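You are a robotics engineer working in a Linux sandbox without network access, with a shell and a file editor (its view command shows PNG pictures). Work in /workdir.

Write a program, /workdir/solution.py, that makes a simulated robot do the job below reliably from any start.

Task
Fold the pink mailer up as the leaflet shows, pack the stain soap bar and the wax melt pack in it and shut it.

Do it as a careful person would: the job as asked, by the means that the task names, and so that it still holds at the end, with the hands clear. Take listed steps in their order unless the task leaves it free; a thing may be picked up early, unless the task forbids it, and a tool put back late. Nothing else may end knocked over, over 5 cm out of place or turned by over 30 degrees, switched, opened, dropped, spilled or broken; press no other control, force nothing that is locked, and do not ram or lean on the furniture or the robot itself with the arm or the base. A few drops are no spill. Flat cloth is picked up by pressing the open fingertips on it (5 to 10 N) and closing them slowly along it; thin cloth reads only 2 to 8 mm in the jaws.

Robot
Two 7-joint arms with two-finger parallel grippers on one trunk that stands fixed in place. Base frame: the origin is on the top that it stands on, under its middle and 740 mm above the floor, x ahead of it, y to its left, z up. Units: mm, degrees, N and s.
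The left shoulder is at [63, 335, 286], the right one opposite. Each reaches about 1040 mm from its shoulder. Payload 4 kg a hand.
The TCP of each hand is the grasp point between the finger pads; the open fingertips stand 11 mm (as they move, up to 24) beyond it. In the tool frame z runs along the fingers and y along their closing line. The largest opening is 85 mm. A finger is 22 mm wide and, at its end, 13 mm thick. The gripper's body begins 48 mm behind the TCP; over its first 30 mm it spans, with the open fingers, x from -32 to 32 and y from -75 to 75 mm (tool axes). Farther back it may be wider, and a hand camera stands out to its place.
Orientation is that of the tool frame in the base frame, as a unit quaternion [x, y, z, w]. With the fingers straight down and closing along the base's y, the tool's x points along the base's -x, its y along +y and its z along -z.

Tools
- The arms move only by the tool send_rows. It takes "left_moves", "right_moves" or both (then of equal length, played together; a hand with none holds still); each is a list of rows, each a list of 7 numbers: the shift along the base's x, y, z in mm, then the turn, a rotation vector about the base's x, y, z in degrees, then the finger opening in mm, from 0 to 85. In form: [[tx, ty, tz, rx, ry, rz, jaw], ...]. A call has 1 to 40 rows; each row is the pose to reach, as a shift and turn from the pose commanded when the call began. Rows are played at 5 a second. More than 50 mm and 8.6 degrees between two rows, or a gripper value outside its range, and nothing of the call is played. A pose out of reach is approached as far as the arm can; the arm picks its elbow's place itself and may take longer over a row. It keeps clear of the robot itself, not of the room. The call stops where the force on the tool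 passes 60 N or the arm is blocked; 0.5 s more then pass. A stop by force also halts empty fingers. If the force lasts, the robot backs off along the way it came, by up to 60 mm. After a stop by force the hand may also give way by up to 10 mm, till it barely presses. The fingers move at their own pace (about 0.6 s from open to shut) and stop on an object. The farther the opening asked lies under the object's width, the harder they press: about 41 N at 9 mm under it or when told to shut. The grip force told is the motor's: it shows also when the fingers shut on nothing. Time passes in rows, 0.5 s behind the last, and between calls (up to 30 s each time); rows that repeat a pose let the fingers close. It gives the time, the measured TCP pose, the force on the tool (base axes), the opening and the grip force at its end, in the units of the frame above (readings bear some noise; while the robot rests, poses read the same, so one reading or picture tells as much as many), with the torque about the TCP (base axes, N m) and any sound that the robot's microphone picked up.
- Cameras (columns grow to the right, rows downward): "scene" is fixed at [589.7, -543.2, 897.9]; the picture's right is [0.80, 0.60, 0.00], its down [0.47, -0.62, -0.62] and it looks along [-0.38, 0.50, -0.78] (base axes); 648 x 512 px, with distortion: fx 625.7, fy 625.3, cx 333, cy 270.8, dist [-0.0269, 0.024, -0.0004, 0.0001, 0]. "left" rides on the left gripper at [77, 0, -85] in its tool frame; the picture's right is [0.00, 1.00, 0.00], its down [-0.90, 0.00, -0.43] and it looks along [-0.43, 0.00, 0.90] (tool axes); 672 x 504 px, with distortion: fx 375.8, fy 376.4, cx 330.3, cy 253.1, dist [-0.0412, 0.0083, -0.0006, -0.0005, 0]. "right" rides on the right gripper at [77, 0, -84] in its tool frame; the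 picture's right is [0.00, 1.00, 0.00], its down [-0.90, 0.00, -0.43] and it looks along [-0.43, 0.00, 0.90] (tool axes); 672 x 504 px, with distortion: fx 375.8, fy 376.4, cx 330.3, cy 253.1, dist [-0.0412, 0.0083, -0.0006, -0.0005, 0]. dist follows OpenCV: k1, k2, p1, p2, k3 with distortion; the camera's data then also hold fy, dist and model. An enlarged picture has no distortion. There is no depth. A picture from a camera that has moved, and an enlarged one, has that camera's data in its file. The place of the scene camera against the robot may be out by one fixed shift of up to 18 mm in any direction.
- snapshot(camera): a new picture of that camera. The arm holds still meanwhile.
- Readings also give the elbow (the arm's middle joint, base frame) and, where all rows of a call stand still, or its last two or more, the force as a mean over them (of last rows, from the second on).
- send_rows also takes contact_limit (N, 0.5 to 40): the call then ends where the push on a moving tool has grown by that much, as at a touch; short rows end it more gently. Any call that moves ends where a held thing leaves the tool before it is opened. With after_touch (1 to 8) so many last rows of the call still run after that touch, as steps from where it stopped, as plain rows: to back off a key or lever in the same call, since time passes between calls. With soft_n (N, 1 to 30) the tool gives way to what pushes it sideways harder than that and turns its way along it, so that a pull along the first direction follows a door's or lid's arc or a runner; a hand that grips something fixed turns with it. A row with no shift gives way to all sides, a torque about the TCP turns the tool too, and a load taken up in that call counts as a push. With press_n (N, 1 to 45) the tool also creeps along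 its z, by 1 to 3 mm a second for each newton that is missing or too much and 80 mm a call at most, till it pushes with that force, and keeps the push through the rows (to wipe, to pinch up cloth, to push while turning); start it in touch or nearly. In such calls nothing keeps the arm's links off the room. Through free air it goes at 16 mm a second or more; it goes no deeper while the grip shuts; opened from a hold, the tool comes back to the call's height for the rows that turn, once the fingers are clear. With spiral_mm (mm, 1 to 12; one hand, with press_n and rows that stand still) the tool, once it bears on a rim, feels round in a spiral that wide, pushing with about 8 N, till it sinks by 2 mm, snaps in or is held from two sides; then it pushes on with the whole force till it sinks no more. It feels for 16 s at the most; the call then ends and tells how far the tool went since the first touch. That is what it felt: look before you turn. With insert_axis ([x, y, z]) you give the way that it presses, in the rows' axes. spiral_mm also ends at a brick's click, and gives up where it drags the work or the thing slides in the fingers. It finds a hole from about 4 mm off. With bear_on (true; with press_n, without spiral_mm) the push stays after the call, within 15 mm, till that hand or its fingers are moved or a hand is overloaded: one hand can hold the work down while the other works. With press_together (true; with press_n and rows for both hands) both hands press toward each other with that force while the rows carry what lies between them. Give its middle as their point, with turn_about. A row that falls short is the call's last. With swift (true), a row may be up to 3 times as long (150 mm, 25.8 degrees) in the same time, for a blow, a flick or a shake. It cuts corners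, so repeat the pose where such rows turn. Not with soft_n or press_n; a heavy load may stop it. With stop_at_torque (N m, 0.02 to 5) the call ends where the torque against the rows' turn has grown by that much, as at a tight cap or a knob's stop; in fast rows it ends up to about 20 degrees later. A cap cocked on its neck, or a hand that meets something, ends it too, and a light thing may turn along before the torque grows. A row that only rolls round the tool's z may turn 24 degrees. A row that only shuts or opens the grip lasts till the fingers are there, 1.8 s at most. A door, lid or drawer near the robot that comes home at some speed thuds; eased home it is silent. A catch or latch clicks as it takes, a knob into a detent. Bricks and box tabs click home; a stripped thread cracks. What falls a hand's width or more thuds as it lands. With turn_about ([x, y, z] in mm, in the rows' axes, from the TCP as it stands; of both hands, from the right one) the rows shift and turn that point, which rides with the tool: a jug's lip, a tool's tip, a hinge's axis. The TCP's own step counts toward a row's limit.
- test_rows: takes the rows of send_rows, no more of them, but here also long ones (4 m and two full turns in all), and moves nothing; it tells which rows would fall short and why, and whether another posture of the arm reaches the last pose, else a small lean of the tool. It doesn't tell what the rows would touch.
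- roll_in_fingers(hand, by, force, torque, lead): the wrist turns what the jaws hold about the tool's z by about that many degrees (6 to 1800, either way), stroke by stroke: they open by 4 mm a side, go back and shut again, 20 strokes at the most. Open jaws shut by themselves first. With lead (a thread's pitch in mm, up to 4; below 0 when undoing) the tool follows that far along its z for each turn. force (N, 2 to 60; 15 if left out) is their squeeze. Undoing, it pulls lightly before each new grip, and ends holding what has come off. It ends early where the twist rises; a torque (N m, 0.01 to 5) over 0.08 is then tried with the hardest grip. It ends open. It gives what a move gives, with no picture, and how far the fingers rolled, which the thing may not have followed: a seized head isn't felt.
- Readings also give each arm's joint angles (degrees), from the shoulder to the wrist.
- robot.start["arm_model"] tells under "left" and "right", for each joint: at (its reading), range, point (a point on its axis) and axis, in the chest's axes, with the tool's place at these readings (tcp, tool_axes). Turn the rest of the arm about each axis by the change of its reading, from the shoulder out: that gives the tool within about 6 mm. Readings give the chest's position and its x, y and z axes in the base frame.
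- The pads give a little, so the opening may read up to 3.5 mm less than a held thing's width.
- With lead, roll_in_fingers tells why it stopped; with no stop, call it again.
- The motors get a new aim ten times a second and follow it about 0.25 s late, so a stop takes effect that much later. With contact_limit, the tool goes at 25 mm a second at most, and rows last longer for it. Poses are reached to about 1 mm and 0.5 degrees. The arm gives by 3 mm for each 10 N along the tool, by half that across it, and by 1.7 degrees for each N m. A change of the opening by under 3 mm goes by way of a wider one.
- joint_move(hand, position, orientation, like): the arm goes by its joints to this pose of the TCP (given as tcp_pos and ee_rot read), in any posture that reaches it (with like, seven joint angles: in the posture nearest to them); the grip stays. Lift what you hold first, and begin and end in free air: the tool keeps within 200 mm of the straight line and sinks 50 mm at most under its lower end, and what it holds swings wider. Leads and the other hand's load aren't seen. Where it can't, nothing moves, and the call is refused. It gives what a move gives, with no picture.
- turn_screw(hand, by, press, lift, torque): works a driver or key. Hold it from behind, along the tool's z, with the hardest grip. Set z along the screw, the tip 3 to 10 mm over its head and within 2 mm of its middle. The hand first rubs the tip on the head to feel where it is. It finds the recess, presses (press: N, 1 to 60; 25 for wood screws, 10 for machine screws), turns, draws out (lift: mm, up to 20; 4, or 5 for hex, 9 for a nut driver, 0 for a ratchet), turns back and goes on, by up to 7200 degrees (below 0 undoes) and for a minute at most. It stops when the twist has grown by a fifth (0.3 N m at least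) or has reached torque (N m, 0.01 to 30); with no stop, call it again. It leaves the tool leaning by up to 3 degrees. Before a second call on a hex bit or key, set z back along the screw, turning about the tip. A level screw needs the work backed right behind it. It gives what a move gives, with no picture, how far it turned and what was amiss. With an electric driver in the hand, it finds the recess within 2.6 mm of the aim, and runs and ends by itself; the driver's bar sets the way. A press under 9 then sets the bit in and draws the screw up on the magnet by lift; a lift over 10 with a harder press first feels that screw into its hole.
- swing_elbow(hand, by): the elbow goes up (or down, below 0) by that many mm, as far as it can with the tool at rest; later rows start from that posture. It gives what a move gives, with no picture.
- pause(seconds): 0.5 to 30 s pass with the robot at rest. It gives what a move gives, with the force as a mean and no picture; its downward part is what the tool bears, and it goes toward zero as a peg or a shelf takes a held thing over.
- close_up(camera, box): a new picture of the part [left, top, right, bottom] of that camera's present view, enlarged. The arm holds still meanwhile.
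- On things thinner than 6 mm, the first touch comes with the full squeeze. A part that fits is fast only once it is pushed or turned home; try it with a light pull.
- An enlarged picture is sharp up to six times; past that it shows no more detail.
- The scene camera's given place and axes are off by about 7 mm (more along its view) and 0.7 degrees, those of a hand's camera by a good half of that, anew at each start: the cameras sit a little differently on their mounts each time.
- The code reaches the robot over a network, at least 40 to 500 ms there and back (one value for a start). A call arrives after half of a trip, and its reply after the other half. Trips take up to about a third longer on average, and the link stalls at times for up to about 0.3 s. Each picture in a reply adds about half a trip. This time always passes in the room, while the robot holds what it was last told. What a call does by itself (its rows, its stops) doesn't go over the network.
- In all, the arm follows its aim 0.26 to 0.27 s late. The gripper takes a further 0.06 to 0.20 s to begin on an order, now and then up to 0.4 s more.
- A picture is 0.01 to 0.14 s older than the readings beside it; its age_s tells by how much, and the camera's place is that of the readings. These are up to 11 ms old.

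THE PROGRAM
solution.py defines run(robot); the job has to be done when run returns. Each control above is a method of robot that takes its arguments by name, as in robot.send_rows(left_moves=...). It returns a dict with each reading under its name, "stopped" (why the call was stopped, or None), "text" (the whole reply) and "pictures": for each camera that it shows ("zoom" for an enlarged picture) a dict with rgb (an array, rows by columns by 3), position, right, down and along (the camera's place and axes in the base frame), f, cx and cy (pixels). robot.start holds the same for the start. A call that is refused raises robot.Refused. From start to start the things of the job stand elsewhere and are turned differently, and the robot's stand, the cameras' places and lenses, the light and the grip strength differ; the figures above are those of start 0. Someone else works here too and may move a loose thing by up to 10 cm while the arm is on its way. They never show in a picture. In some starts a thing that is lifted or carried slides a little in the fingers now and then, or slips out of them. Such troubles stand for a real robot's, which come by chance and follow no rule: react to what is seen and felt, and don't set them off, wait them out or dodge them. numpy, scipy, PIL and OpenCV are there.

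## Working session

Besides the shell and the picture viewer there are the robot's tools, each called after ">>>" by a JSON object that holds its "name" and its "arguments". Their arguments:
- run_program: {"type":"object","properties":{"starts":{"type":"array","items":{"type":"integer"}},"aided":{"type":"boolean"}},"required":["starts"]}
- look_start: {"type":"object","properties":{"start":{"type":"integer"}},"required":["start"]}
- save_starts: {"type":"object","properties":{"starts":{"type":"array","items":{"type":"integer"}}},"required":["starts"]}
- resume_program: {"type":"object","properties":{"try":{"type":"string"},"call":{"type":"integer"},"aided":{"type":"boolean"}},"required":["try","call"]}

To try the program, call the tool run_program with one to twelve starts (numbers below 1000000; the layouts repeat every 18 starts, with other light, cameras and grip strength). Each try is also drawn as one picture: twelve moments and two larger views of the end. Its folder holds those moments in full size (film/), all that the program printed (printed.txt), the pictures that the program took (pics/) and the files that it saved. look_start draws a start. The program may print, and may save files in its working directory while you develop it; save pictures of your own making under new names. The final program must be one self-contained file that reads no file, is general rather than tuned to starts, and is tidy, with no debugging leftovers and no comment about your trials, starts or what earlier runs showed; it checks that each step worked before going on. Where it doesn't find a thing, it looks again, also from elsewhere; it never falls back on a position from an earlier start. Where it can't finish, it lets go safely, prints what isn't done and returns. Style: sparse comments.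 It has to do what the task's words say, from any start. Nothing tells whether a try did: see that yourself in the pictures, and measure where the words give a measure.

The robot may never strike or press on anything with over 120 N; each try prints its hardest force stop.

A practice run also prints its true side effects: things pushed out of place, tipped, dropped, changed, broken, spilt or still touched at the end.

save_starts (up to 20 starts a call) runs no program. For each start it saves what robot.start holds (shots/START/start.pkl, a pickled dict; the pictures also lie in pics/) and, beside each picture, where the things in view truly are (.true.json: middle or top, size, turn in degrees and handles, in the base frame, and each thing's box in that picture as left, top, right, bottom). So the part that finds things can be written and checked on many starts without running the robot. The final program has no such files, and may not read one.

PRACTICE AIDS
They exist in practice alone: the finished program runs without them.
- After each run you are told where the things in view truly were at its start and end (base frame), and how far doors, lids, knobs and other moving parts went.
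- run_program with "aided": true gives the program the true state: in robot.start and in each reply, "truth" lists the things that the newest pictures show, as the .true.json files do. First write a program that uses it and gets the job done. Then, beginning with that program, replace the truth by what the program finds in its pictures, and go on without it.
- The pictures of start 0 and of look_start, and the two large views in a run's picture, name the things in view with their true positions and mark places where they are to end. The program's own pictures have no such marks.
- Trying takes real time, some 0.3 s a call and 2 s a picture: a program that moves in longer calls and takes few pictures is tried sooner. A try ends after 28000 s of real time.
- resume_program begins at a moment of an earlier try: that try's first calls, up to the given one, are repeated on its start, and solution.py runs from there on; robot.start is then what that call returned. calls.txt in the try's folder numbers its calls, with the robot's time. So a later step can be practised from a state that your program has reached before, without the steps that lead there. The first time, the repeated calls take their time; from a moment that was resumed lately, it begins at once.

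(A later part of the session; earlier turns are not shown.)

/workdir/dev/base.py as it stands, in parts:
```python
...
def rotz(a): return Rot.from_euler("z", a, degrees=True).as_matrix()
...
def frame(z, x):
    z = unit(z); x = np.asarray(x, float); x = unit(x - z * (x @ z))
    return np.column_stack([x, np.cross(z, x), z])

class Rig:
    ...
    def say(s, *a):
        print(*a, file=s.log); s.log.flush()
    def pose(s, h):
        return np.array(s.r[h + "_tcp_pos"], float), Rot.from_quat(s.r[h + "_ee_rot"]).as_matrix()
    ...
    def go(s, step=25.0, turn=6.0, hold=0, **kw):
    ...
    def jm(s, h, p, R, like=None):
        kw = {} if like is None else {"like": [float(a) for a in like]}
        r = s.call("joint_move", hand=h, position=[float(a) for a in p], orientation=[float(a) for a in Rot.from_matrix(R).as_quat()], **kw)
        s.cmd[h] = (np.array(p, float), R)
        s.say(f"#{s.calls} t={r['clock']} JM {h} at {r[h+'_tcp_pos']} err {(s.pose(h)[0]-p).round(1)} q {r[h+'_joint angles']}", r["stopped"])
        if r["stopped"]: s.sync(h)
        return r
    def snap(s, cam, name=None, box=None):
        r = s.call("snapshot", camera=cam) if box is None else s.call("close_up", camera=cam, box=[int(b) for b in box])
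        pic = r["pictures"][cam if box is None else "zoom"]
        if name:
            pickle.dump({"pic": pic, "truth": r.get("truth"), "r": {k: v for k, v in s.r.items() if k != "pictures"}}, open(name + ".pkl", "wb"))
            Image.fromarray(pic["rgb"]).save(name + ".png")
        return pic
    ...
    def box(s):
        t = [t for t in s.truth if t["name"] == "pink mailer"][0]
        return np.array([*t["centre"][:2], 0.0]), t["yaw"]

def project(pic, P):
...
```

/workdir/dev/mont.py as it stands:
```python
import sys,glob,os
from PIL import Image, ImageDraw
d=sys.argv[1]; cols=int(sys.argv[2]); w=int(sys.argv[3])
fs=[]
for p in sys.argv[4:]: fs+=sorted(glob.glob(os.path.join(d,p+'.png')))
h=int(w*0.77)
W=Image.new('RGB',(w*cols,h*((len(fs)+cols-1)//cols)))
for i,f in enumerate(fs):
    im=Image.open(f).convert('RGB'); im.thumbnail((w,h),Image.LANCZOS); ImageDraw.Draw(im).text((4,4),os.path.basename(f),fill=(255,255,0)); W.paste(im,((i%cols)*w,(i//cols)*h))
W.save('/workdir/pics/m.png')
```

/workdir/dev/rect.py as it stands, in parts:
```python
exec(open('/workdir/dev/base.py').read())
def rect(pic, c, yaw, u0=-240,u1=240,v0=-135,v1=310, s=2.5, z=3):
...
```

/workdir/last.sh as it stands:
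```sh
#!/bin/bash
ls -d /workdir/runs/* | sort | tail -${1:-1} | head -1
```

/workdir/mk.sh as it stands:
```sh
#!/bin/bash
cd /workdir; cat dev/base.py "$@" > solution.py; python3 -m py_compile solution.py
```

```bash
cd /workdir; cat $(./last.sh)/log.txt | cut -c1-200; python3 dev/mont.py $(./last.sh) 4 400 'a[1-9]' 'b*'
```

```text
#1 t=25.5 right at [420.1, 18.9, 24.8] err [-0.4  1.5  0.3] F [0.1, -0.1, 0.6] w 0.0 q [70, 53, 44, 96, -46, 51, -90]
#2 t=27.1 right at [419.7, 20.1, 25.2] err [-0.4 -0.7  0.7] F [-0.2, -3.24, 0.88] w 0.0 q [70, 53, 45, 96, -46, 52, -91]
#3 t=28.7 right at [419.8, 20.3, 25.2] err [ 0.  -3.5  0.7] F [-0.89, -7.48, 2.01] w 0.0 q [71, 53, 45, 95, -45, 52, -92]
#4 t=30.3 right at [419.8, 20.4, 25.2] err [ 0.3 -6.4  0.7] F [-1.24, -10.11, 3.0] w 0.0 q [71, 54, 45, 95, -45, 52, -92]
#5 t=31.9 right at [419.8, 20.6, 25.3] err [ 0.7 -9.2  0.8] F [0.11, -14.12, 4.06] w 0.0 q [71, 54, 45, 95, -45, 52, -92]
#6 t=34.3 right at [420.1, 21.4, 35.1] err [ 1.  -8.2 -2.3] F [-0.47, -11.23, -0.86] w 0.0 q [71, 53, 46, 94, -44, 54, -93]
   ANG {'front wall': 9.1} (array([386., 150.,   0.]), 7.0)
#8 t=37.0 right at [419.5, 28.1, 55.1] err [ 1.1 -8.5 -0.4] F [-0.82, -12.11, 1.19] w 0.0 q [72, 51, 47, 93, -42, 56, -95]
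   ANG {'front wall': 28.3} (array([386., 150.,   0.]), 7.0)
#10 t=39.7 right at [418.5, 38.1, 68.5] err [ 1.2 -8.2  2.5] F [-1.41, -14.57, 8.09] w 0.0 q [73, 51, 48, 91, -41, 58, -97]
   ANG {'front wall': 43.8} (array([386., 150.,   0.]), 7.0)
#12 t=42.4 right at [417.6, 47.0, 76.3] err [  1.8 -12.1  10.3] F [-6.95, -22.65, 24.04] w 0.0 q [73, 51, 48, 89, -41, 60, -99]
   ANG {'front wall': 54.7} (array([386., 150.,   0.]), 7.0)
#14 t=45.0 right at [420.5, 17.6, 66.6] err [-0.   0.2  0.6] F [0.0, 1.2, -0.4] w 0.0 q [71, 49, 47, 95, -42, 55, -93]
   ANG {'front wall': 26.0} (array([386., 150.,   0.]), 7.0)
#16 t=46.9 right at [419.9, 17.2, 33.8] err [-0.6 -0.2 -0.2] F [0.0, -0.8, -0.1] w 0.0 q [70, 52, 45, 96, -45, 52, -91]
#17 t=50.4 right at [414.0, 79.9, 64.7] err [ 0.7 -2.1 -1.3] F [-0.12, -2.69, -1.06] w 0.0 q [74, 53, 47, 86, -42, 60, -101]
   ANG {'front wall': 89.0} (array([386., 150.,   0.]), 7.0)
#19 t=53.7 right at [420.1, 16.4, 66.5] err [-0.4 -1.   0.5] F [0.4, -0.3, 0.5] w 0.0 q [72, 49, 47, 95, -42, 55, -92]
   ANG {'front wall': 45.9} (array([386., 150.,   0.]), 7.0)
   ANG {'front wall': 45.9} (array([386., 149.,   0.]), 7.0)
#23 t=66.8 right at [420.9, 17.2, 44.1] err [ 0.4 -0.2  0.1] F [0.3, 0.5, -1.3] w 0.0 q [71, 51, 46, 96, -44, 53, -91]
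#24 t=70.6 right at [410.8, 99.9, 59.5] err [-0.2 -1.9  0.5] F [1.07, -4.82, 0.02] w 0.0 q [75, 55, 46, 82, -42, 61, -104]
   ANG {'front wall': 119.8} (array([386., 149.,   0.]), 7.0)
#26 t=74.3 right at [420.7, 17.6, 66.2] err [0.2 0.2 0.2] F [0.2, 0.1, -1.3] w 0.0 q [71, 49, 47, 95, -42, 55, -93]
   ANG {'front wall': 63.4} (array([386., 149.,   0.]), 7.0)
#28 t=76.0 right at [421.1, 17.5, 44.3] err [0.6 0.1 0.3] F [-0.4, -0.3, -0.2] w 0.0 q [70, 51, 45, 96, -44, 53, -92]
#29 t=79.8 right at [412.0, 99.2, 43.7] err [ 1.4 -6.6 -0.3] F [0.32, -10.89, 3.6] w 0.0 q [75, 57, 46, 82, -43, 60, -104]
   ANG {'front wall': 135.9, 'right front ear': -2.7, 'left front ear': -2.7} (array([386., 149.,   0.]), 7.0)
#31 t=83.5 right at [421.3, 17.5, 66.3] err [0.8 0.1 0.3] F [-0.4, -0.8, -0.2] w 0.0 q [72, 49, 47, 95, -43, 56, -92]
   ANG {'front wall': 73.3, 'right front ear': -1.1, 'left front ear': -1.1} (array([386., 149.,   0.]), 7.0)
   ANG {'front wall': 73.3, 'right front ear': -1.1, 'left front ear': -1.1} (array([386., 149.,   0.]), 7.0)
```

View /workdir/pics/m.png

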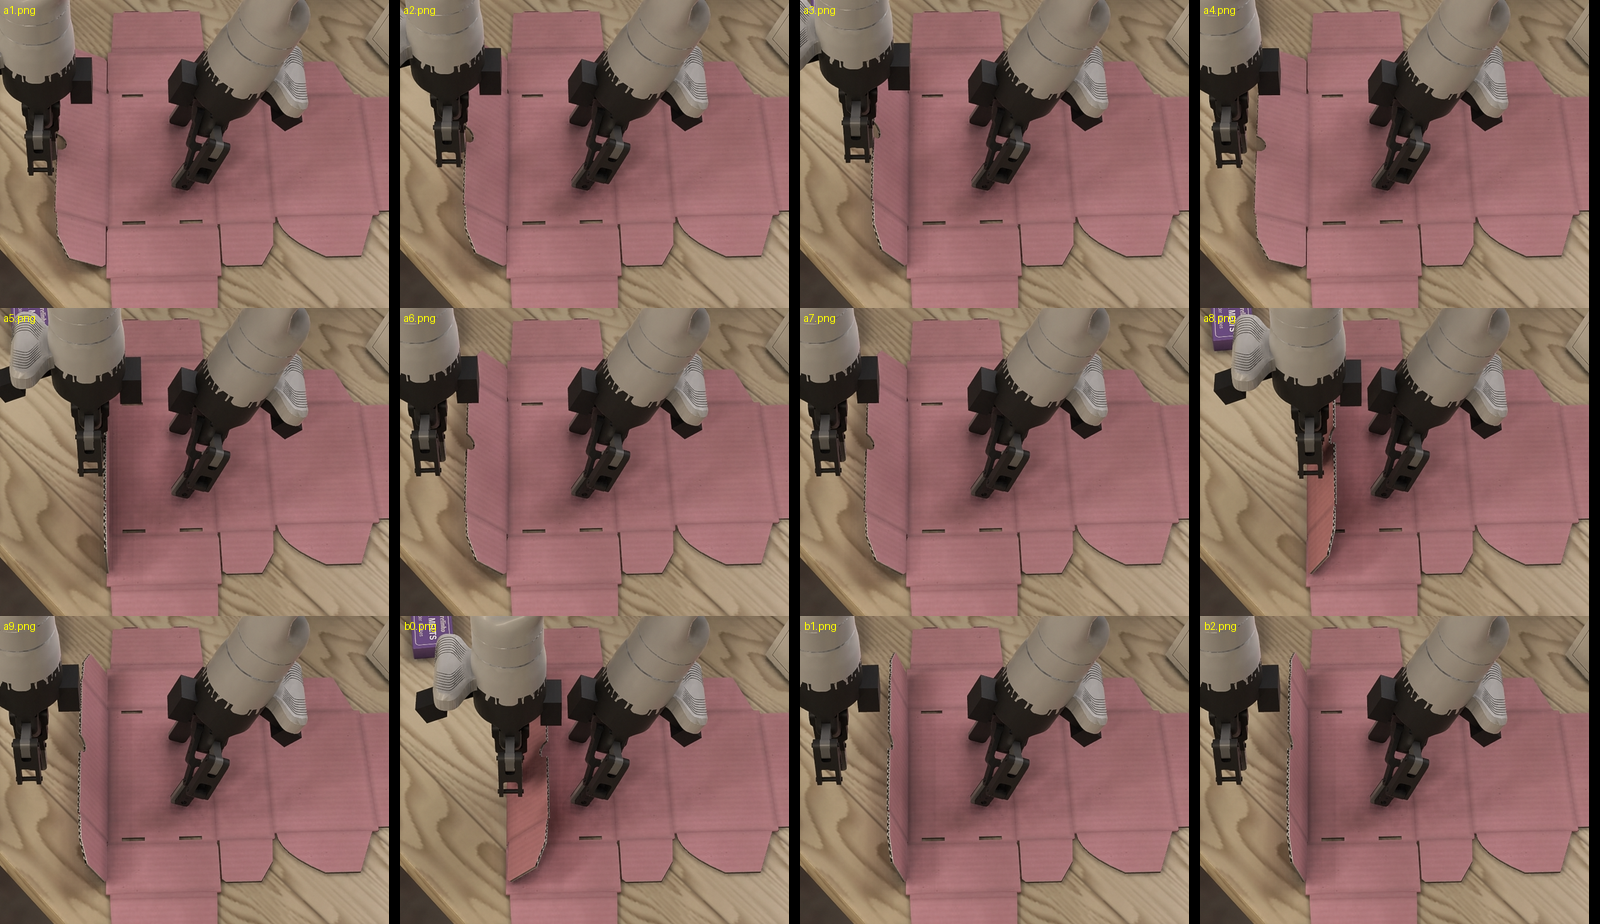

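```bash
cd /workdir
cat > dev/e5.py <<'EOF'
def run(robot):
    g = Rig(robot)
    c, yaw = g.box()
    h = "left" if c[1] < 0 else "right"; o = "right" if h == "left" else "left"
    sg = 1 if h == "left" else -1
    D = g.cmd[h][1]
    g.go(**{o:[([400,-sg*520,330],D,85)]}, step=45)
    R = rotz(sg*30) @ D
    p = c.copy(); p[0] = max(p[0],100)
    g.go(**{h:[(p+[0,0,220],R,85),(p+[0,0,22],R,85)]}, step=45, turn=8)
    g.go(**{h:[(p+[0,0,5],R,85)]}, step=3, contact_limit=4)
    g.go(**{h:[g.cmd[h]]}, hold=5, press_n=10)
    g.snap("scene","a0"); g.say(g.box())
    d = np.array([60,sg*100,0.])
    for k in (1,2):
        g.go(**{h:[(g.cmd[h][0]+d/2, rotz(10)@g.cmd[h][1])]}, step=10, press_n=10)
        g.snap("scene",f"a{k}"); g.say(g.box())
EOF
./mk.sh dev/e5.py
```

```text
(no output)
```

>>> {"name": "run_program", "arguments": {"starts": [3,5,17,2,10,15], "aided": true}}

```text
start 3: the program ran to its end; ended at 13 s after 9 calls; force stops 0; side effects: gift box is still touched; picture: runs/009_start3/film.png
truly, at the start (base frame, mm): pink mailer middle [207.0, 242.0, 2.0], turned 71.0 degrees; stain soap bar middle [213.0, 535.0, 10.0], turned 166.0 degrees; pink mailer inside top [203.0, 243.0, 3.0], turned 71.0 degrees; wax melt pack middle [90.0, -93.0, 10.0], turned -126.0 degrees; pink mailer left front ear middle [253.0, 98.0, 2.0], turned to -0.0 degrees (shut 90.0, open 0.0); pink mailer front wall middle [293.0, 213.0, 2.0], turned to 0.0 degrees (shut 90.0, open 0.0); pink mailer left wall top middle [155.0, 85.0, 2.0], turned to 0.0 degrees (shut 90.0, open 0.0); pink mailer left outer wall middle [166.0, 118.0, 2.0], turned to -0.0 degrees (shut 90.0, open 0.0); pink mailer left inner wall middle [144.0, 53.0, 2.0],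 turned to 0.0 degrees (shut 90.0, open 0.0); pink mailer right front ear middle [330.0, 328.0, 2.0], turned to -0.0 degrees (shut 90.0, open 0.0); pink mailer left back ear middle [84.0, 155.0, 2.0], turned to 0.0 degrees (shut 90.0, open 0.0); pink mailer right inner wall middle [271.0, 430.0, 2.0], turned to 0.0 degrees (shut 90.0, open 0.0); pink mailer back wall middle [121.0, 270.0, 2.0], turned to -0.0 degrees (shut 90.0, open 0.0); pink mailer right back ear middle [161.0, 385.0, 2.0], turned to 0.0 degrees (shut 90.0, open 0.0); pink mailer right lid wing middle [72.0, 403.0, 2.0], turned to 0.0 degrees (shut 90.0, open 0.0); pink mailer right wall top middle [260.0, 398.0, 2.0], turned to 0.0 degrees (shut 90.0, open 0.0)
truly, at the end (base frame, mm): pink mailer middle [253.0, 184.0, 2.0], turned 75.0 degrees; stain soap bar middle [213.0, 535.0, 10.0], turned 166.0 degrees; pink mailer inside top [249.0, 185.0, 3.0], turned 75.0 degrees; pink mailer front wall middle [340.0, 161.0, 2.0], turned to 0.1 degrees (shut 90.0, open 0.0); pink mailer left outer wall middle [219.0, 59.0, 2.0], turned to 0.0 degrees (shut 90.0, open 0.0); pink mailer left front ear middle [308.0, 44.0, 2.0], turned to 0.0 degrees (shut 90.0, open 0.0); pink mailer back wall middle [165.0, 208.0, 2.0], turned to 0.0 degrees (shut 90.0, open 0.0); pink mailer left wall top middle [210.0, 25.0, 2.0], turned to 0.0 degrees (shut 90.0, open 0.0); pink mailer left back ear middle [135.0, 90.0, 2.0], turned to 0.0 degrees (shut 90.0, open 0.0); pink mailer right outer wall middle [287.0, 310.0, 2.0], turned to 0.1 degrees (shut 90.0, open 0.0); pink mailer left inner wall middle [201.0, -8.0, 2.0], turned to 0.0 degrees (shut 90.0, open 0.0); pink mailer right front ear middle [371.0,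 278.0, 2.0], turned to 0.0 degrees (shut 90.0, open 0.0); pink mailer right back ear middle [198.0, 324.0, 2.0], turned to 0.0 degrees (shut 90.0, open 0.0); pink mailer right wall top middle [296.0, 343.0, 2.0], turned to -0.0 degrees (shut 90.0, open 0.0); pink mailer lid middle [80.0, 231.0, 2.0], turned to -0.0 degrees (shut 90.0, open 0.0); pink mailer left lid wing middle [50.0, 124.0, 2.0], turned to 0.0 degrees (shut 90.0, open 0.0)
truly, parts that move: pink mailer left front ear turns from 90 (shut) to 0 (open) degrees: -0 at the start, -0 to -0 on the way, 0 at the end; pink mailer front wall turns from 90 (shut) to 0 (open) degrees: 0 at the start, 0 to 0.1 on the way, 0.1 at the end; pink mailer left wall top turns from 90 (shut) to 0 (open) degrees: 0 at the start, 0 to 0 on the way, 0 at the end; pink mailer left outer wall turns from 90 (shut) to 0 (open) degrees: -0 at the start, -0 to -0 on the way, 0 at the end; pink mailer left inner wall turns from 90 (shut) to 0 (open) degrees: 0 at the start, 0 to 0 on the way, 0 at the end; pink mailer right front ear turns from 90 (shut) to 0 (open) degrees: -0 at the start, -0 to -0 on the way, 0 at the end; pink mailer left back ear turns from 90 (shut) to 0 (open) degrees: 0 at the start, 0 to 0 on the way, 0 at the end; pink mailer right inner wall turns from 90 (shut) to 0 (open) degrees: 0 at the start, 0 to 0 on the way, -0 at the end

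start 5: the program ran to its end; ended at 18 s after 9 calls; force stops 0; side effects: gift box is still touched; picture: runs/009_start5/film.png
truly, at the start (base frame, mm): pink mailer middle [212.0, 4.0, 2.0], turned 62.0 degrees; stain soap bar middle [188.0, 330.0, 10.0], turned 162.0 degrees; pink mailer inside top [208.0, 6.0, 3.0], turned 62.0 degrees; wax melt pack middle [214.0, -266.0, 10.0], turned 76.0 degrees; pink mailer right inner wall middle [305.0, 180.0, 2.0], turned to 0.0 degrees (shut 90.0, open 0.0); pink mailer right front ear middle [347.0, 70.0, 2.0], turned to -0.0 degrees (shut 90.0, open 0.0); pink mailer right wall top middle [289.0, 150.0, 2.0], turned to 0.0 degrees (shut 90.0, open 0.0); pink mailer front wall middle [291.0, -38.0, 2.0], turned to 0.0 degrees (shut 90.0, open 0.0); pink mailer left front ear middle [234.0, -145.0, 2.0], turned to -0.0 degrees (shut 90.0, open 0.0); pink mailer right outer wall middle [272.0, 119.0, 2.0], turned to -0.0 degrees (shut 90.0, open 0.0); pink mailer right back ear middle [190.0, 153.0, 2.0], turned to 0.0 degrees (shut 90.0, open 0.0); pink mailer left outer wall middle [151.0, -111.0, 2.0], turned to -0.0 degrees (shut 90.0, open 0.0); pink mailer left wall top middle [135.0, -141.0, 2.0], turned to 0.0 degrees (shut 90.0, open 0.0)
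truly, at the end (base frame, mm): pink mailer middle [248.0, -42.0, 2.0], turned 62.0 degrees; stain soap bar middle [188.0, 330.0, 10.0], turned 162.0 degrees; pink mailer inside top [245.0, -40.0, 3.0], turned 62.0 degrees; wax melt pack middle [222.0, -274.0, 10.0], turned 65.0 degrees; pink mailer front wall middle [328.0, -83.0, 2.0], turned to 0.1 degrees (shut 90.0, open 0.0); pink mailer left outer wall middle [188.0, -157.0, 2.0], turned to 0.1 degrees (shut 90.0, open 0.0); pink mailer left front ear middle [271.0, -190.0, 2.0], turned to 0.0 degrees (shut 90.0, open 0.0); pink mailer back wall middle [168.0, 0.0, 2.0], turned to -0.0 degrees (shut 90.0, open 0.0); pink mailer left wall top middle [172.0, -188.0, 2.0], turned to 0.0 degrees (shut 90.0, open 0.0); pink mailer left back ear middle [113.0, -108.0, 2.0], turned to 0.0 degrees (shut 90.0, open 0.0); pink mailer right front ear middle [383.0, 25.0, 2.0], turned to 0.0 degrees (shut 90.0, open 0.0); pink mailer right outer wall middle [308.0, 74.0, 2.0], turned to 0.1 degrees (shut 90.0, open 0.0); pink mailer left inner wall middle [156.0, -218.0, 2.0], turned to 0.0 degrees (shut 90.0, open 0.0); pink mailer right back ear middle [225.0, 107.0, 2.0], turned to 0.0 degrees (shut 90.0, open 0.0); pink mailer right wall top middle [324.0, 104.0, 2.0], turned to -0.0 degrees (shut 90.0, open 0.0); pink mailer lid middle [89.0, 41.0, 2.0], turned to 0.0 degrees (shut 90.0, open 0.0)
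truly, parts that move: pink mailer right inner wall turns from 90 (shut) to 0 (open) degrees: 0 at the start, 0 to 0 on the way, -0 at the end; pink mailer right front ear turns from 90 (shut) to 0 (open) degrees: -0 at the start, -0 to -0 on the way, 0 at the end; pink mailer right wall top turns from 90 (shut) to 0 (open) degrees: 0 at the start, 0 to 0 on the way, -0 at the end; pink mailer front wall turns from 90 (shut) to 0 (open) degrees: 0 at the start, 0 to 0.2 on the way, 0.1 at the end; pink mailer left front ear turns from 90 (shut) to 0 (open) degrees: -0 at the start, -0 to -0 on the way, 0 at the end; pink mailer right outer wall turns from 90 (shut) to 0 (open) degrees: -0 at the start, -0 to 0.3 on the way, 0.1 at the end; pink mailer right back ear turns from 90 (shut) to 0 (open) degrees: 0 at the start, 0 to 0 on the way, 0 at the end; pink mailer left outer wall turns from 90 (shut) to 0 (open) degrees: -0 at the start, -0 to 0.1 on the way, 0.1 at the end

start 17: the program ran to its end; ended at 15 s after 9 calls; force stops 0; side effects: gift box is still touched; gift box back is still touched; picture: runs/009_start17/film.png
truly, at the start (base frame, mm): pink mailer middle [56.0, -164.0, 2.0], turned -89.0 degrees; stain soap bar middle [229.0, -372.0, 10.0], turned 148.0 degrees; pink mailer inside top [60.0, -164.0, 3.0], turned -89.0 degrees; wax melt pack middle [190.0, 110.0, 10.0], turned 89.0 degrees; leaflet middle [528.0, -122.0, 133.0], turned -97.0 degrees; pink mailer tuck flap middle [321.0, -158.0, 2.0], turned to -0.0 degrees (shut 90.0, open 0.0); pink mailer left lid wing middle [234.0, -50.0, 2.0], turned to 0.0 degrees (shut 90.0, open 0.0)
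truly, at the end (base frame, mm): pink mailer middle [110.0, -105.0, 2.0], turned -81.0 degrees; stain soap bar middle [229.0, -372.0, 10.0], turned 148.0 degrees; pink mailer inside top [114.0, -104.0, 3.0], turned -81.0 degrees; wax melt pack middle [190.0, 110.0, 10.0], turned 89.0 degrees; pink mailer back wall middle [200.0, -91.0, 2.0], turned to -0.0 degrees (shut 90.0, open 0.0); pink mailer left back ear middle [179.0, 29.0, 2.0], turned to 0.1 degrees (shut 90.0, open 0.0); pink mailer left outer wall middle [89.0, 23.0, 2.0], turned to 0.0 degrees (shut 90.0, open 0.0); pink mailer lid middle [287.0, -76.0, 2.0], turned to 0.0 degrees (shut 90.0, open 0.0); pink mailer left wall top middle [84.0, 58.0, 2.0], turned to -0.0 degrees (shut 90.0, open 0.0); pink mailer front wall middle [21.0, -120.0, 2.0], turned to 0.2 degrees (shut 90.0, open 0.0); pink mailer left lid wing middle [270.0, 33.0, 2.0], turned to 0.3 degrees (shut 90.0, open 0.0); pink mailer right outer wall middle [131.0, -233.0, 2.0], turned to 0.1 degrees (shut 90.0, open 0.0); pink mailer left inner wall middle [78.0, 91.0, 2.0], turned to 0.0 degrees (shut 90.0, open 0.0); pink mailer right lid wing middle [306.0, -185.0, 2.0], turned to 0.5 degrees (shut 90.0, open 0.0); pink mailer right wall top middle [137.0, -268.0, 2.0], turned to -0.0 degrees (shut 90.0, open 0.0); pink mailer right front ear middle [42.0, -239.0, 2.0], turned to 0.0 degrees (shut 90.0, open 0.0)
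truly, parts that move: pink mailer tuck flap turns from 90 (shut) to 0 (open) degrees: -0 at the start, -0 to -0 on the way, -0 at the end; pink mailer left lid wing turns from 90 (shut) to 0 (open) degrees: 0 at the start, 0 to 0.3 on the way, 0.3 at the end; pink mailer right lid wing turns from 90 (shut) to 0 (open) degrees: 0 at the start, 0 to 0.5 on the way, 0.5 at the end; pink mailer back wall turns from 90 (shut) to 0 (open) degrees: -0 at the start, -0 to -0 on the way, -0 at the end; pink mailer right back ear turns from 90 (shut) to 0 (open) degrees: 0 at the start, 0 to 0 on the way, 0 at the end; pink mailer left back ear turns from 90 (shut) to 0 (open) degrees: 0 at the start, 0 to 0.1 on the way, 0.1 at the end; pink mailer front wall turns from 90 (shut) to 0 (open) degrees: 0 at the start, 0 to 0.2 on the way, 0.2 at the end; pink mailer right outer wall turns from 90 (shut) to 0 (open) degrees: -0 at the start, -0 to 0.2 on the way, 0.1 at the end

start 2: the program ran to its end; ended at 14 s after 9 calls; force stops 0; side effects: gift box is still touched; picture: runs/009_start2/film.png
truly, at the start (base frame, mm): pink mailer middle [246.0, 224.0, 2.0], turned 102.0 degrees; stain soap bar middle [81.0, 579.0, 10.0], turned 163.0 degrees; pink mailer inside top [242.0, 223.0, 3.0], turned 102.0 degrees; wax melt pack middle [122.0, -31.0, 10.0], turned -111.0 degrees; pink mailer left inner wall middle [286.0, 29.0, 2.0], turned to 0.0 degrees (shut 90.0, open 0.0); pink mailer left wall top middle [279.0, 63.0, 2.0], turned to 0.0 degrees (shut 90.0, open 0.0); pink mailer left front ear middle [357.0, 123.0, 2.0], turned to -0.0 degrees (shut 90.0, open 0.0); pink mailer left outer wall middle [272.0, 97.0, 2.0], turned to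 -0.0 degrees (shut 90.0, open 0.0); pink mailer left back ear middle [183.0, 88.0, 2.0], turned to 0.0 degrees (shut 90.0, open 0.0); pink mailer front wall middle [334.0, 242.0, 2.0], turned to 0.0 degrees (shut 90.0, open 0.0); pink mailer left lid wing middle [91.0, 80.0, 2.0], turned to 0.0 degrees (shut 90.0, open 0.0); pink mailer back wall middle [157.0, 206.0, 2.0], turned to -0.0 degrees (shut 90.0, open 0.0); pink mailer right inner wall middle [206.0, 419.0, 2.0], turned to 0.0 degrees (shut 90.0, open 0.0)
truly, at the end (base frame, mm): pink mailer middle [288.0, 175.0, 2.0], turned 100.0 degrees; stain soap bar middle [81.0, 579.0, 10.0], turned 163.0 degrees; pink mailer inside top [284.0, 174.0, 3.0], turned 100.0 degrees; wax melt pack middle [126.0, -48.0, 10.0], turned -114.0 degrees; pink mailer left outer wall middle [310.0, 47.0, 2.0], turned to 0.0 degrees (shut 90.0, open 0.0); pink mailer front wall middle [377.0, 190.0, 2.0], turned to 0.1 degrees (shut 90.0, open 0.0); pink mailer left front ear middle [396.0, 70.0, 2.0], turned to 0.0 degrees (shut 90.0, open 0.0); pink mailer back wall middle [199.0, 160.0, 2.0], turned to 0.0 degrees (shut 90.0, open 0.0); pink mailer left wall top middle [315.0, 12.0, 2.0], turned to 0.0 degrees (shut 90.0, open 0.0); pink mailer left back ear middle [220.0, 40.0, 2.0], turned to 0.0 degrees (shut 90.0, open 0.0); pink mailer left inner wall middle [321.0, -22.0, 2.0], turned to 0.0 degrees (shut 90.0, open 0.0); pink mailer right outer wall middle [266.0, 303.0, 2.0], turned to 0.1 degrees (shut 90.0, open 0.0); pink mailer right front ear middle [356.0, 309.0, 2.0], turned to 0.0 degrees (shut 90.0, open 0.0); pink mailer lid middle [111.0, 145.0, 2.0], turned to -0.0 degrees (shut 90.0, open 0.0); pink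 mailer right back ear middle [180.0, 279.0, 2.0], turned to 0.0 degrees (shut 90.0, open 0.0); pink mailer left lid wing middle [129.0, 36.0, 2.0], turned to 0.2 degrees (shut 90.0, open 0.0)
truly, parts that move: pink mailer left inner wall turns from 90 (shut) to 0 (open) degrees: 0 at the start, 0 to 0 on the way, 0 at the end; pink mailer left wall top turns from 90 (shut) to 0 (open) degrees: 0 at the start, 0 to 0 on the way, 0 at the end; pink mailer left front ear turns from 90 (shut) to 0 (open) degrees: -0 at the start, -0 to -0 on the way, 0 at the end; pink mailer left outer wall turns from 90 (shut) to 0 (open) degrees: -0 at the start, -0 to -0 on the way, 0 at the end; pink mailer left back ear turns from 90 (shut) to 0 (open) degrees: 0 at the start, 0 to 0 on the way, 0 at the end; pink mailer front wall turns from 90 (shut) to 0 (open) degrees: 0 at the start, 0 to 0.1 on the way, 0.1 at the end; pink mailer left lid wing turns from 90 (shut) to 0 (open) degrees: 0 at the start, 0 to 0.2 on the way, 0.2 at the end; pink mailer back wall turns from 90 (shut) to 0 (open) degrees: -0 at the start, -0 to -0 on the way, 0 at the end

start 10: the program ran to its end; ended at 13 s after 9 calls; force stops 0; side effects: gift box is still touched; picture: runs/009_start10/film.png
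truly, at the start (base frame, mm): pink mailer middle [214.0, 93.0, 2.0], turned 112.0 degrees; stain soap bar middle [166.0, 394.0, 10.0], turned -157.0 degrees; pink mailer inside top [210.0, 92.0, 3.0], turned 112.0 degrees; wax melt pack middle [89.0, -202.0, 10.0], turned -3.0 degrees; pink mailer left front ear middle [343.0, 15.0, 2.0], turned to -0.0 degrees (shut 90.0, open 0.0); pink mailer front wall middle [298.0, 128.0, 2.0], turned to 0.0 degrees (shut 90.0, open 0.0); pink mailer left outer wall middle [264.0, -27.0, 2.0], turned to -0.0 degrees (shut 90.0, open 0.0); pink mailer left wall top middle [277.0, -59.0, 2.0], turned to 0.0 degrees (shut 90.0, open 0.0); pink mailer left inner wall middle [290.0, -91.0, 2.0], turned to 0.0 degrees (shut 90.0, open 0.0); pink mailer left back ear middle [178.0, -53.0, 2.0], turned to 0.0 degrees (shut 90.0, open 0.0); pink mailer right front ear middle [250.0, 239.0, 2.0], turned to -0.0 degrees (shut 90.0, open 0.0); pink mailer back wall middle [130.0, 59.0, 2.0], turned to -0.0 degrees (shut 90.0, open 0.0); pink mailer right outer wall middle [165.0, 213.0, 2.0], turned to -0.0 degrees (shut 90.0, open 0.0); pink mailer right wall top middle [151.0, 246.0, 2.0], turned to 0.0 degrees (shut 90.0, open 0.0); pink mailer left lid wing middle [90.0, -77.0, 2.0], turned to 0.0 degrees (shut 90.0, open 0.0)
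truly, at the end (base frame, mm): pink mailer middle [255.0, 41.0, 2.0], turned 114.0 degrees; stain soap bar middle [166.0, 394.0, 10.0], turned -157.0 degrees; pink mailer inside top [251.0, 39.0, 3.0], turned 114.0 degrees; wax melt pack middle [89.0, -202.0, 10.0], turned -3.0 degrees; pink mailer left outer wall middle [307.0, -78.0, 2.0], turned to 0.1 degrees (shut 90.0, open 0.0); pink mailer back wall middle [172.0, 4.0, 2.0], turned to 0.0 degrees (shut 90.0, open 0.0); pink mailer front wall middle [338.0, 77.0, 2.0], turned to 0.2 degrees (shut 90.0, open 0.0); pink mailer left back ear middle [222.0, -106.0, 2.0], turned to 0.0 degrees (shut 90.0, open 0.0); pink mailer left front ear middle [385.0, -34.0, 2.0], turned to 0.0 degrees (shut 90.0, open 0.0); pink mailer left wall top middle [321.0, -110.0, 2.0], turned to 0.0 degrees (shut 90.0, open 0.0); pink mailer left inner wall middle [335.0, -141.0, 2.0], turned to 0.0 degrees (shut 90.0, open 0.0); pink mailer right outer wall middle [203.0, 160.0, 2.0], turned to 0.0 degrees (shut 90.0, open 0.0); pink mailer lid middle [91.0, -31.0, 2.0], turned to -0.0 degrees (shut 90.0, open 0.0); pink mailer left lid wing middle [135.0, -133.0, 2.0], turned to 0.1 degrees (shut 90.0, open 0.0); pink mailer right back ear middle [125.0, 116.0, 2.0], turned to 0.0 degrees (shut 90.0, open 0.0); pink mailer right front ear middle [288.0, 188.0, 2.0], turned to 0.0 degrees (shut 90.0, open 0.0)
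truly, parts that move: pink mailer left front ear turns from 90 (shut) to 0 (open) degrees: -0 at the start, -0 to -0 on the way, 0 at the end; pink mailer front wall turns from 90 (shut) to 0 (open) degrees: 0 at the start, 0 to 0.2 on the way, 0.2 at the end; pink mailer left outer wall turns from 90 (shut) to 0 (open) degrees: -0 at the start, -0 to 0.1 on the way, 0.1 at the end; pink mailer left wall top turns from 90 (shut) to 0 (open) degrees: 0 at the start, 0 to 0 on the way, 0 at the end; pink mailer left inner wall turns from 90 (shut) to 0 (open) degrees: 0 at the start, 0 to 0 on the way, 0 at the end; pink mailer left back ear turns from 90 (shut) to 0 (open) degrees: 0 at the start, 0 to 0 on the way, 0 at the end; pink mailer right front ear turns from 90 (shut) to 0 (open) degrees: -0 at the start, -0 to -0 on the way, 0 at the end; pink mailer back wall turns from 90 (shut) to 0 (open) degrees: -0 at the start, -0 to -0 on the way, 0 at the end

start 15: the program ran to its end; ended at 15 s after 9 calls; force stops 0; side effects: gift box is still touched; picture: runs/009_start15/film.png
truly, at the start (base frame, mm): pink mailer middle [216.0, -235.0, 2.0], turned 76.0 degrees; stain soap bar middle [263.0, 157.0, 10.0], turned 77.0 degrees; pink mailer inside top [212.0, -234.0, 3.0], turned 76.0 degrees; wax melt pack middle [119.0, -629.0, 10.0], turned -144.0 degrees; pink mailer right front ear middle [332.0, -139.0, 2.0], turned to -0.0 degrees (shut 90.0, open 0.0); pink mailer right inner wall middle [264.0, -42.0, 2.0], turned to 0.0 degrees (shut 90.0, open 0.0); pink mailer right wall top middle [256.0, -75.0, 2.0], turned to 0.0 degrees (shut 90.0, open 0.0); pen pot middle [-280.0, -800.0, 49.0], turned 98.0 degrees; pink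 mailer front wall middle [304.0, -257.0, 2.0], turned to 0.0 degrees (shut 90.0, open 0.0); pink mailer right outer wall middle [248.0, -109.0, 2.0], turned to -0.0 degrees (shut 90.0, open 0.0)
truly, at the end (base frame, mm): pink mailer middle [269.0, -170.0, 2.0], turned 86.0 degrees; stain soap bar middle [263.0, 157.0, 10.0], turned 77.0 degrees; pink mailer inside top [265.0, -170.0, 3.0], turned 86.0 degrees; wax melt pack middle [119.0, -629.0, 10.0], turned -144.0 degrees; pink mailer front wall middle [359.0, -176.0, 2.0], turned to 0.2 degrees (shut 90.0, open 0.0); pink mailer right outer wall middle [278.0, -41.0, 2.0], turned to 0.0 degrees (shut 90.0, open 0.0); pink mailer back wall middle [179.0, -164.0, 2.0], turned to 0.0 degrees (shut 90.0, open 0.0); pink mailer right front ear middle [366.0, -55.0, 2.0], turned to 0.3 degrees (shut 90.0, open 0.0); pink mailer right back ear middle [188.0, -43.0, 2.0], turned to 0.2 degrees (shut 90.0, open 0.0); pink mailer right wall top middle [280.0, -6.0, 2.0], turned to -0.0 degrees (shut 90.0, open 0.0); pink mailer left outer wall middle [261.0, -300.0, 2.0], turned to 0.0 degrees (shut 90.0, open 0.0); pink mailer right inner wall middle [283.0, 28.0, 2.0], turned to -0.0 degrees (shut 90.0, open 0.0); pink mailer left front ear middle [350.0, -297.0, 2.0], turned to 0.0 degrees (shut 90.0, open 0.0); pink mailer left back ear middle [172.0, -285.0, 2.0], turned to 0.0 degrees (shut 90.0, open 0.0); pink mailer lid middle [90.0, -158.0, 2.0], turned to -0.0 degrees (shut 90.0, open 0.0); pink mailer left wall top middle [258.0, -335.0, 2.0], turned to -0.1 degrees (shut 90.0, open 0.0)
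truly, parts that move: pink mailer right front ear turns from 90 (shut) to 0 (open) degrees: -0 at the start, -0 to 0.3 on the way, 0.3 at the end; pink mailer right inner wall turns from 90 (shut) to 0 (open) degrees: 0 at the start, 0 to 0 on the way, -0 at the end; pink mailer right wall top turns from 90 (shut) to 0 (open) degrees: 0 at the start, 0 to 0 on the way, -0 at the end; pink mailer front wall turns from 90 (shut) to 0 (open) degrees: 0 at the start, 0 to 0.2 on the way, 0.2 at the end; pink mailer right outer wall turns from 90 (shut) to 0 (open) degrees: -0 at the start, -0 to -0 on the way, 0 at the end; pink mailer left front ear turns from 90 (shut) to 0 (open) degrees: -0 at the start, -0 to -0 on the way, 0 at the end; pink mailer left inner wall turns from 90 (shut) to 0 (open) degrees: 0 at the start, 0 to 0 on the way, -0 at the end; pink mailer left wall top turns from 90 (shut) to 0 (open) degrees: 0 at the start, -0.1 to 0 on the way, -0.1 at the end
```

```bash
cd /workdir; for d in $(ls -d runs/* | tail -6); do echo $d; tail -5 $d/log.txt | cut -c1-170; done
```

```text
runs/009_start10
(array([214.,  93.,   0.]), 112.0)
#6 t=10.1 right at [243.0, 48.3, 13.0] err [-1.5  5.  -0.5] F [-2.9, 3.1, 9.6] w 86.9 q [63, 41, -2, 112, 2, 26, 94]
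(array([235.,  69.,   0.]), 113.0)
#8 t=12.7 right at [273.1, -3.4, 13.0] err [ 0.1 -1.7  0. ] F [-3.3, 2.5, 9.3] w 86.9 q [52, 39, -6, 118, 8, 22, 105]
(array([255.,  41.,   0.]), 114.0)
runs/009_start15
(array([ 216., -235.,    0.]), 76.0)
#6 t=12.6 left at [244.5, -189.6, 13.0] err [-1.5 -4.2 -0.4] F [-1.8, -2.9, 8.4] w 86.4 q [74, 51, 7, 85, -9, 43, 77]
(array([ 241., -205.,    0.]), 81.0)
#8 t=15.0 left at [275.3, -138.9, 11.8] err [ 0.8  0.7 -1.2] F [-1.6, -3.3, 8.5] w 87.1 q [70, 48, 9, 93, -11, 39, 74]
(array([ 269., -170.,    0.]), 86.0)
runs/009_start17
(array([  56., -164.,    0.]), -89.0)
#6 t=12.0 left at [129.2, -118.0, 13.0] err [-1.4 -3.8 -0.5] F [-1.0, -2.9, 8.4] w 86.3 q [78, 43, -4, 106, 5, 30, 55]
(array([  81., -136.,    0.]), -86.0)
#8 t=14.6 left at [159.2, -68.3, 11.6] err [ 0.  -0.3 -1.4] F [-2.2, -3.7, 9.4] w 87.8 q [74, 41, -2, 114, 3, 24, 51]
(array([ 110., -105.,    0.]), -81.0)
runs/009_start2
(array([246., 224.,   0.]), 102.0)
#6 t=11.9 right at [274.1, 177.9, 13.1] err [-1.7  3.6 -0.5] F [-4.0, 0.6, 11.0] w 86.9 q [66, 51, -1, 85, 1, 43, 92]
(array([268., 199.,   0.]), 102.0)
#8 t=14.3 right at [304.5, 128.7, 12.9] err [ 0.4  0.8 -0.2] F [-2.3, 2.4, 10.1] w 86.9 q [58, 49, -5, 92, 6, 39, 104]
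(array([288., 175.,   0.]), 100.0)
runs/009_start3
(array([207., 242.,   0.]), 71.0)
#6 t=11.0 right at [235.5, 197.1, 12.7] err [-1.7  5.  -0.7] F [-2.9, 3.3, 9.1] w 86.6 q [71, 52, 0, 84, 0, 44, 88]
(array([230., 214.,   0.]), 73.0)
#8 t=13.1 right at [265.7, 146.6, 12.6] err [ 0.2 -0.5 -0.1] F [-3.1, 1.9, 10.7] w 86.6 q [64, 49, -4, 92, 5, 39, 100]
(array([253., 184.,   0.]), 75.0)
runs/009_start5
#6 t=14.7 right at [241.2, -42.0, 13.1] err [-0.2  3.1 -0.3] F [-1.8, 3.1, 8.6] w 86.3 q [38, 40, -27, 127, 48, 23, 55]
(array([233., -20.,   0.]), 64.0)
#8 t=17.7 right at [265.6, -81.7, 13.9] err [-5.6 10.3  0.8] F [0.3, 0.4, 1.7] w 85.6 q [29, 40, -28, 130, 53, 22, 66]
    ['stopped in row 6 (right hand): the held thing left the tool; the commanded pose is now the measured one']
(array([248., -42.,   0.]), 62.0)
```

```bash
cd /workdir
cat > dev/maps.py <<'EOF'
exec(open('/workdir/dev/base.py').read())
T=[]
for s in range(18):
    d=pickle.load(open(f'/workdir/shots/{s}/start.pkl','rb'))
    k=0.25
    X,Y=np.meshgrid(np.arange(850,-350,-1/k),np.arange(700,-700,-1/k),indexing='ij')
    P=np.stack([X,Y,0*X],-1)
    im=np.zeros(X.shape+(3,),np.uint8)
    for cam in ('scene',):
        pic=d['pictures'][cam]
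        q=project(pic,P).astype(np.float32)
        im=cv2.remap(pic['rgb'],q[...,0],q[...,1],cv2.INTER_LINEAR)
    im=np.clip(im*1.3,0,255).astype(np.uint8)
    px=lambda x,y:(int((700-y)*k),int((850-x)*k))
    for x in range(0,801,200): cv2.line(im,px(x,700),px(x,-700),(0,120,255),1)
    for y in range(-600,601,300): cv2.line(im,px(850,y),px(-350,y),(0,120,255),1)
    for x,y in ((60,330),(60,-330),(0,0)): cv2.circle(im,px(x,y),11,(255,255,0),1)
    for c in ('scene','left','right'):
      for t in json.load(open(f'/workdir/shots/{s}/pics/000_{c}.true.json'))['things']:
        if t['name'] in('leaflet','stain soap bar','wax melt pack','pink mailer'):
            a,b=t['size'][:2]; C=np.array([[a,b,0],[a,-b,0],[-a,-b,0],[-a,b,0]])/2@rotz(t['yaw']).T+t['centre']
            cv2.polylines(im,[np.array([px(*p[:2]) for p in C])],True,(255,0,0),1)
    cv2.putText(im,str(s),(4,18),0,0.6,(255,255,255),2)
    T.append(im)
T+= [T[0]*0]*2
Image.fromarray(np.vstack([np.hstack(T[i*5:i*5+5]) for i in range(4)])).save('/workdir/pics/maps.png')
EOF
python3 dev/maps.py
```

```text
(no output)
```

View /workdir/pics/maps.png

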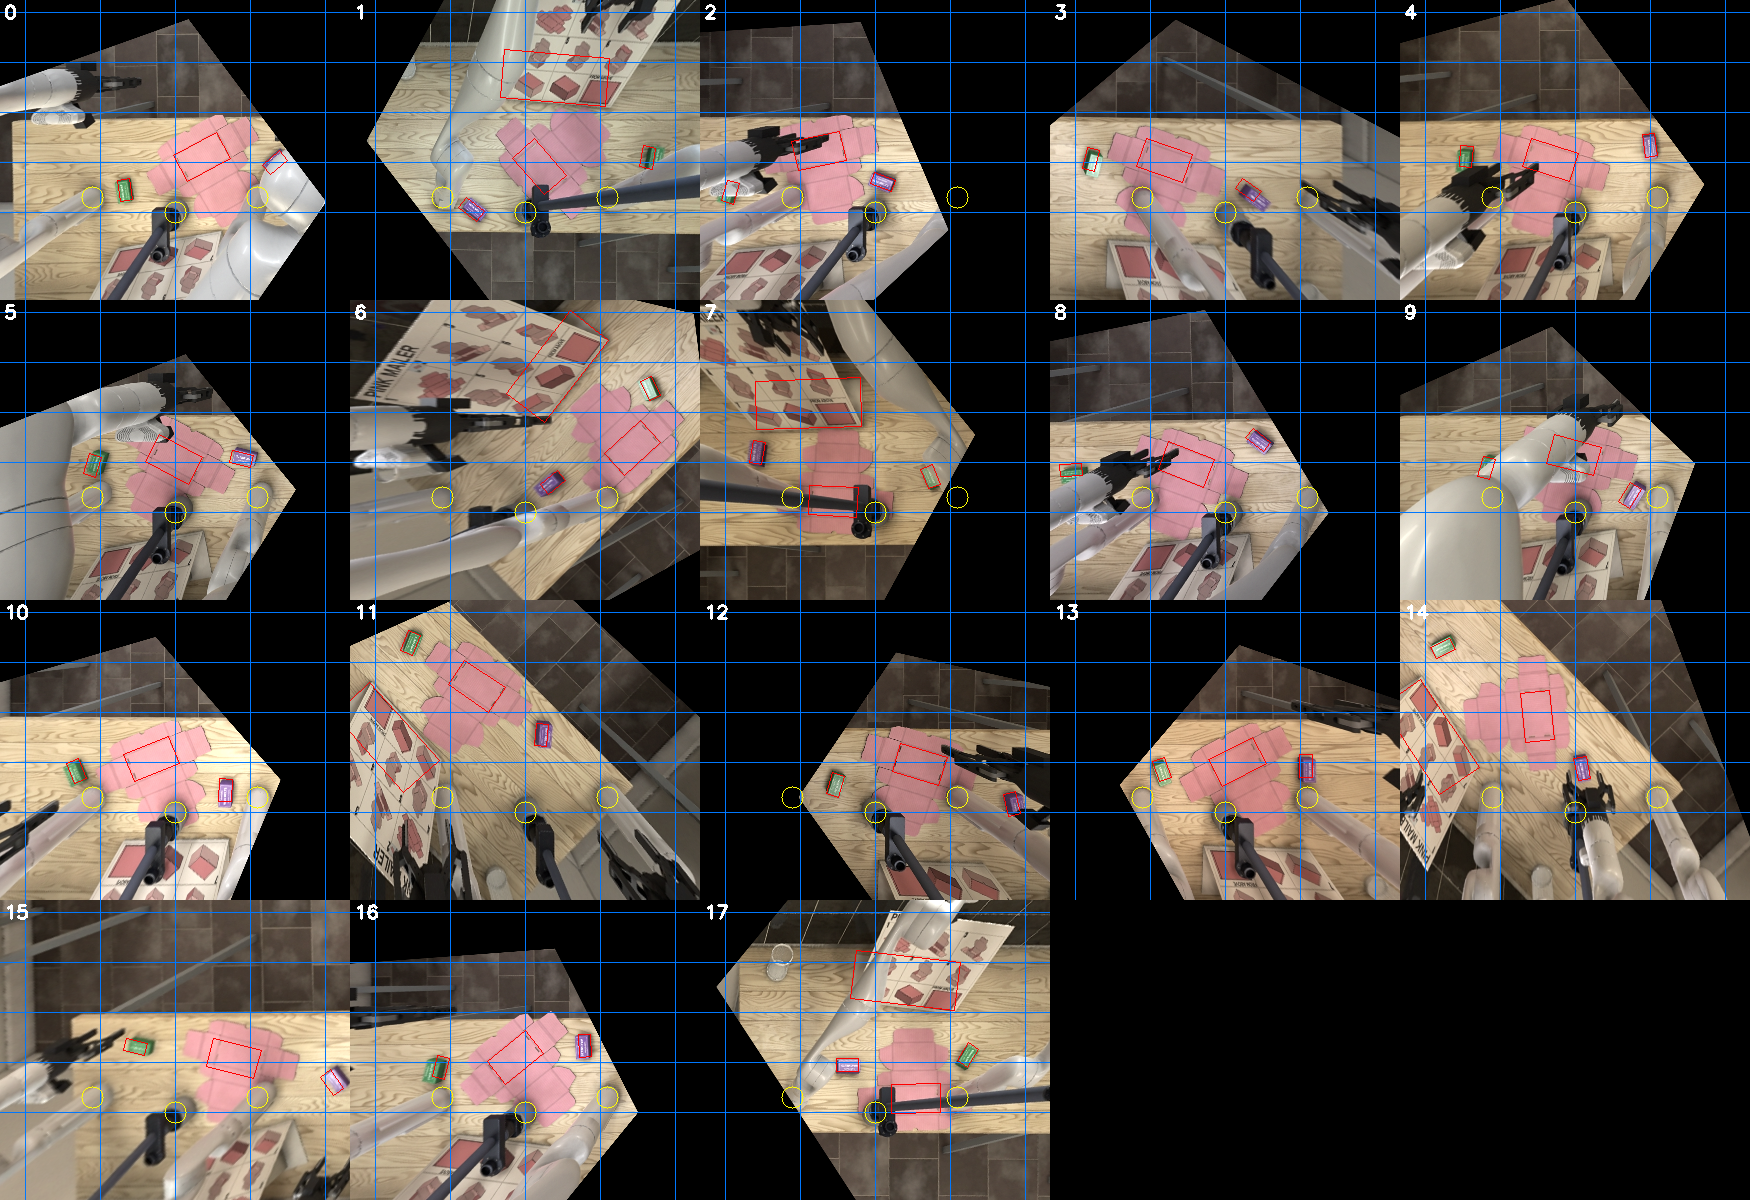

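```bash
cd /workdir
cat > dev/e6.py <<'EOF'
def run(robot):
    g = Rig(robot)
    g.go(left=[([400,520,330],g.cmd["left"][1],85)], step=45)
    g.jm("right", [385,150,120], frame([0,0,-1],[1,0,0]), like=[50,45,0,70,0,60,-50])
    sg = 1
    def state():
        t = {x["name"]: x for x in g.truth}
        ax = [x for n,x in t.items() if n.endswith("back wall")]
        return g.box()[0][:2], (np.degrees(np.arctan2(ax[0]["axis"][1],ax[0]["axis"][0])).round(1) if ax else g.box()[1])
    for name,jaw,R,F,step,plain in [("closed",0,frame([0,0,-1],[1,0,0]),10,10,0),("open25",85,frame([0,0,-1],[1,0,0]),25,10,0),
            ("lean y",85,frame([.45,0,-1],[1,0,0]),10,10,0),("half plain",60,frame([0,0,-1],[1,0,0]),10,10,1),("open fast",85,frame([0,0,-1],[1,0,0]),10,30,0),
            ("open slow",85,frame([0,0,-1],[1,0,0]),10,3,0),("open4",85,frame([0,0,-1],[1,0,0]),4,10,0),("lean x",0,frame([0,.4,-1],[1,0,0]),10,10,0)]:
        c,a0 = state(); p = np.array([*c,0.]); sg = -sg
        g.go(right=[(p+[0,0,45],R,jaw)], hold=1)
        g.go(right=[(p+[0,0,5],R,jaw)], step=4, contact_limit=4)
        g.go(right=[g.cmd["right"]], hold=4, press_n=F)
        p0 = g.pose("right")[0]
        kw = {} if plain else dict(press_n=F)
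        g.go(right=[(g.cmd["right"][0]+[0,sg*60,-3*plain], rotz(sg*20)@R)], step=step, **kw)
        d = g.pose("right")[0]-p0; f = g.r["right_wrist_force"]
        g.go(right=[(g.pose("right")[0]+[0,0,25],g.cmd["right"][1])])
        g.snap("scene"); c1,a1 = state()
        g.say("RES", name, d.round(1), c1-c, round(a1-a0,1), f)
EOF
./mk.sh dev/e6.py
```

```text
(no output)
```

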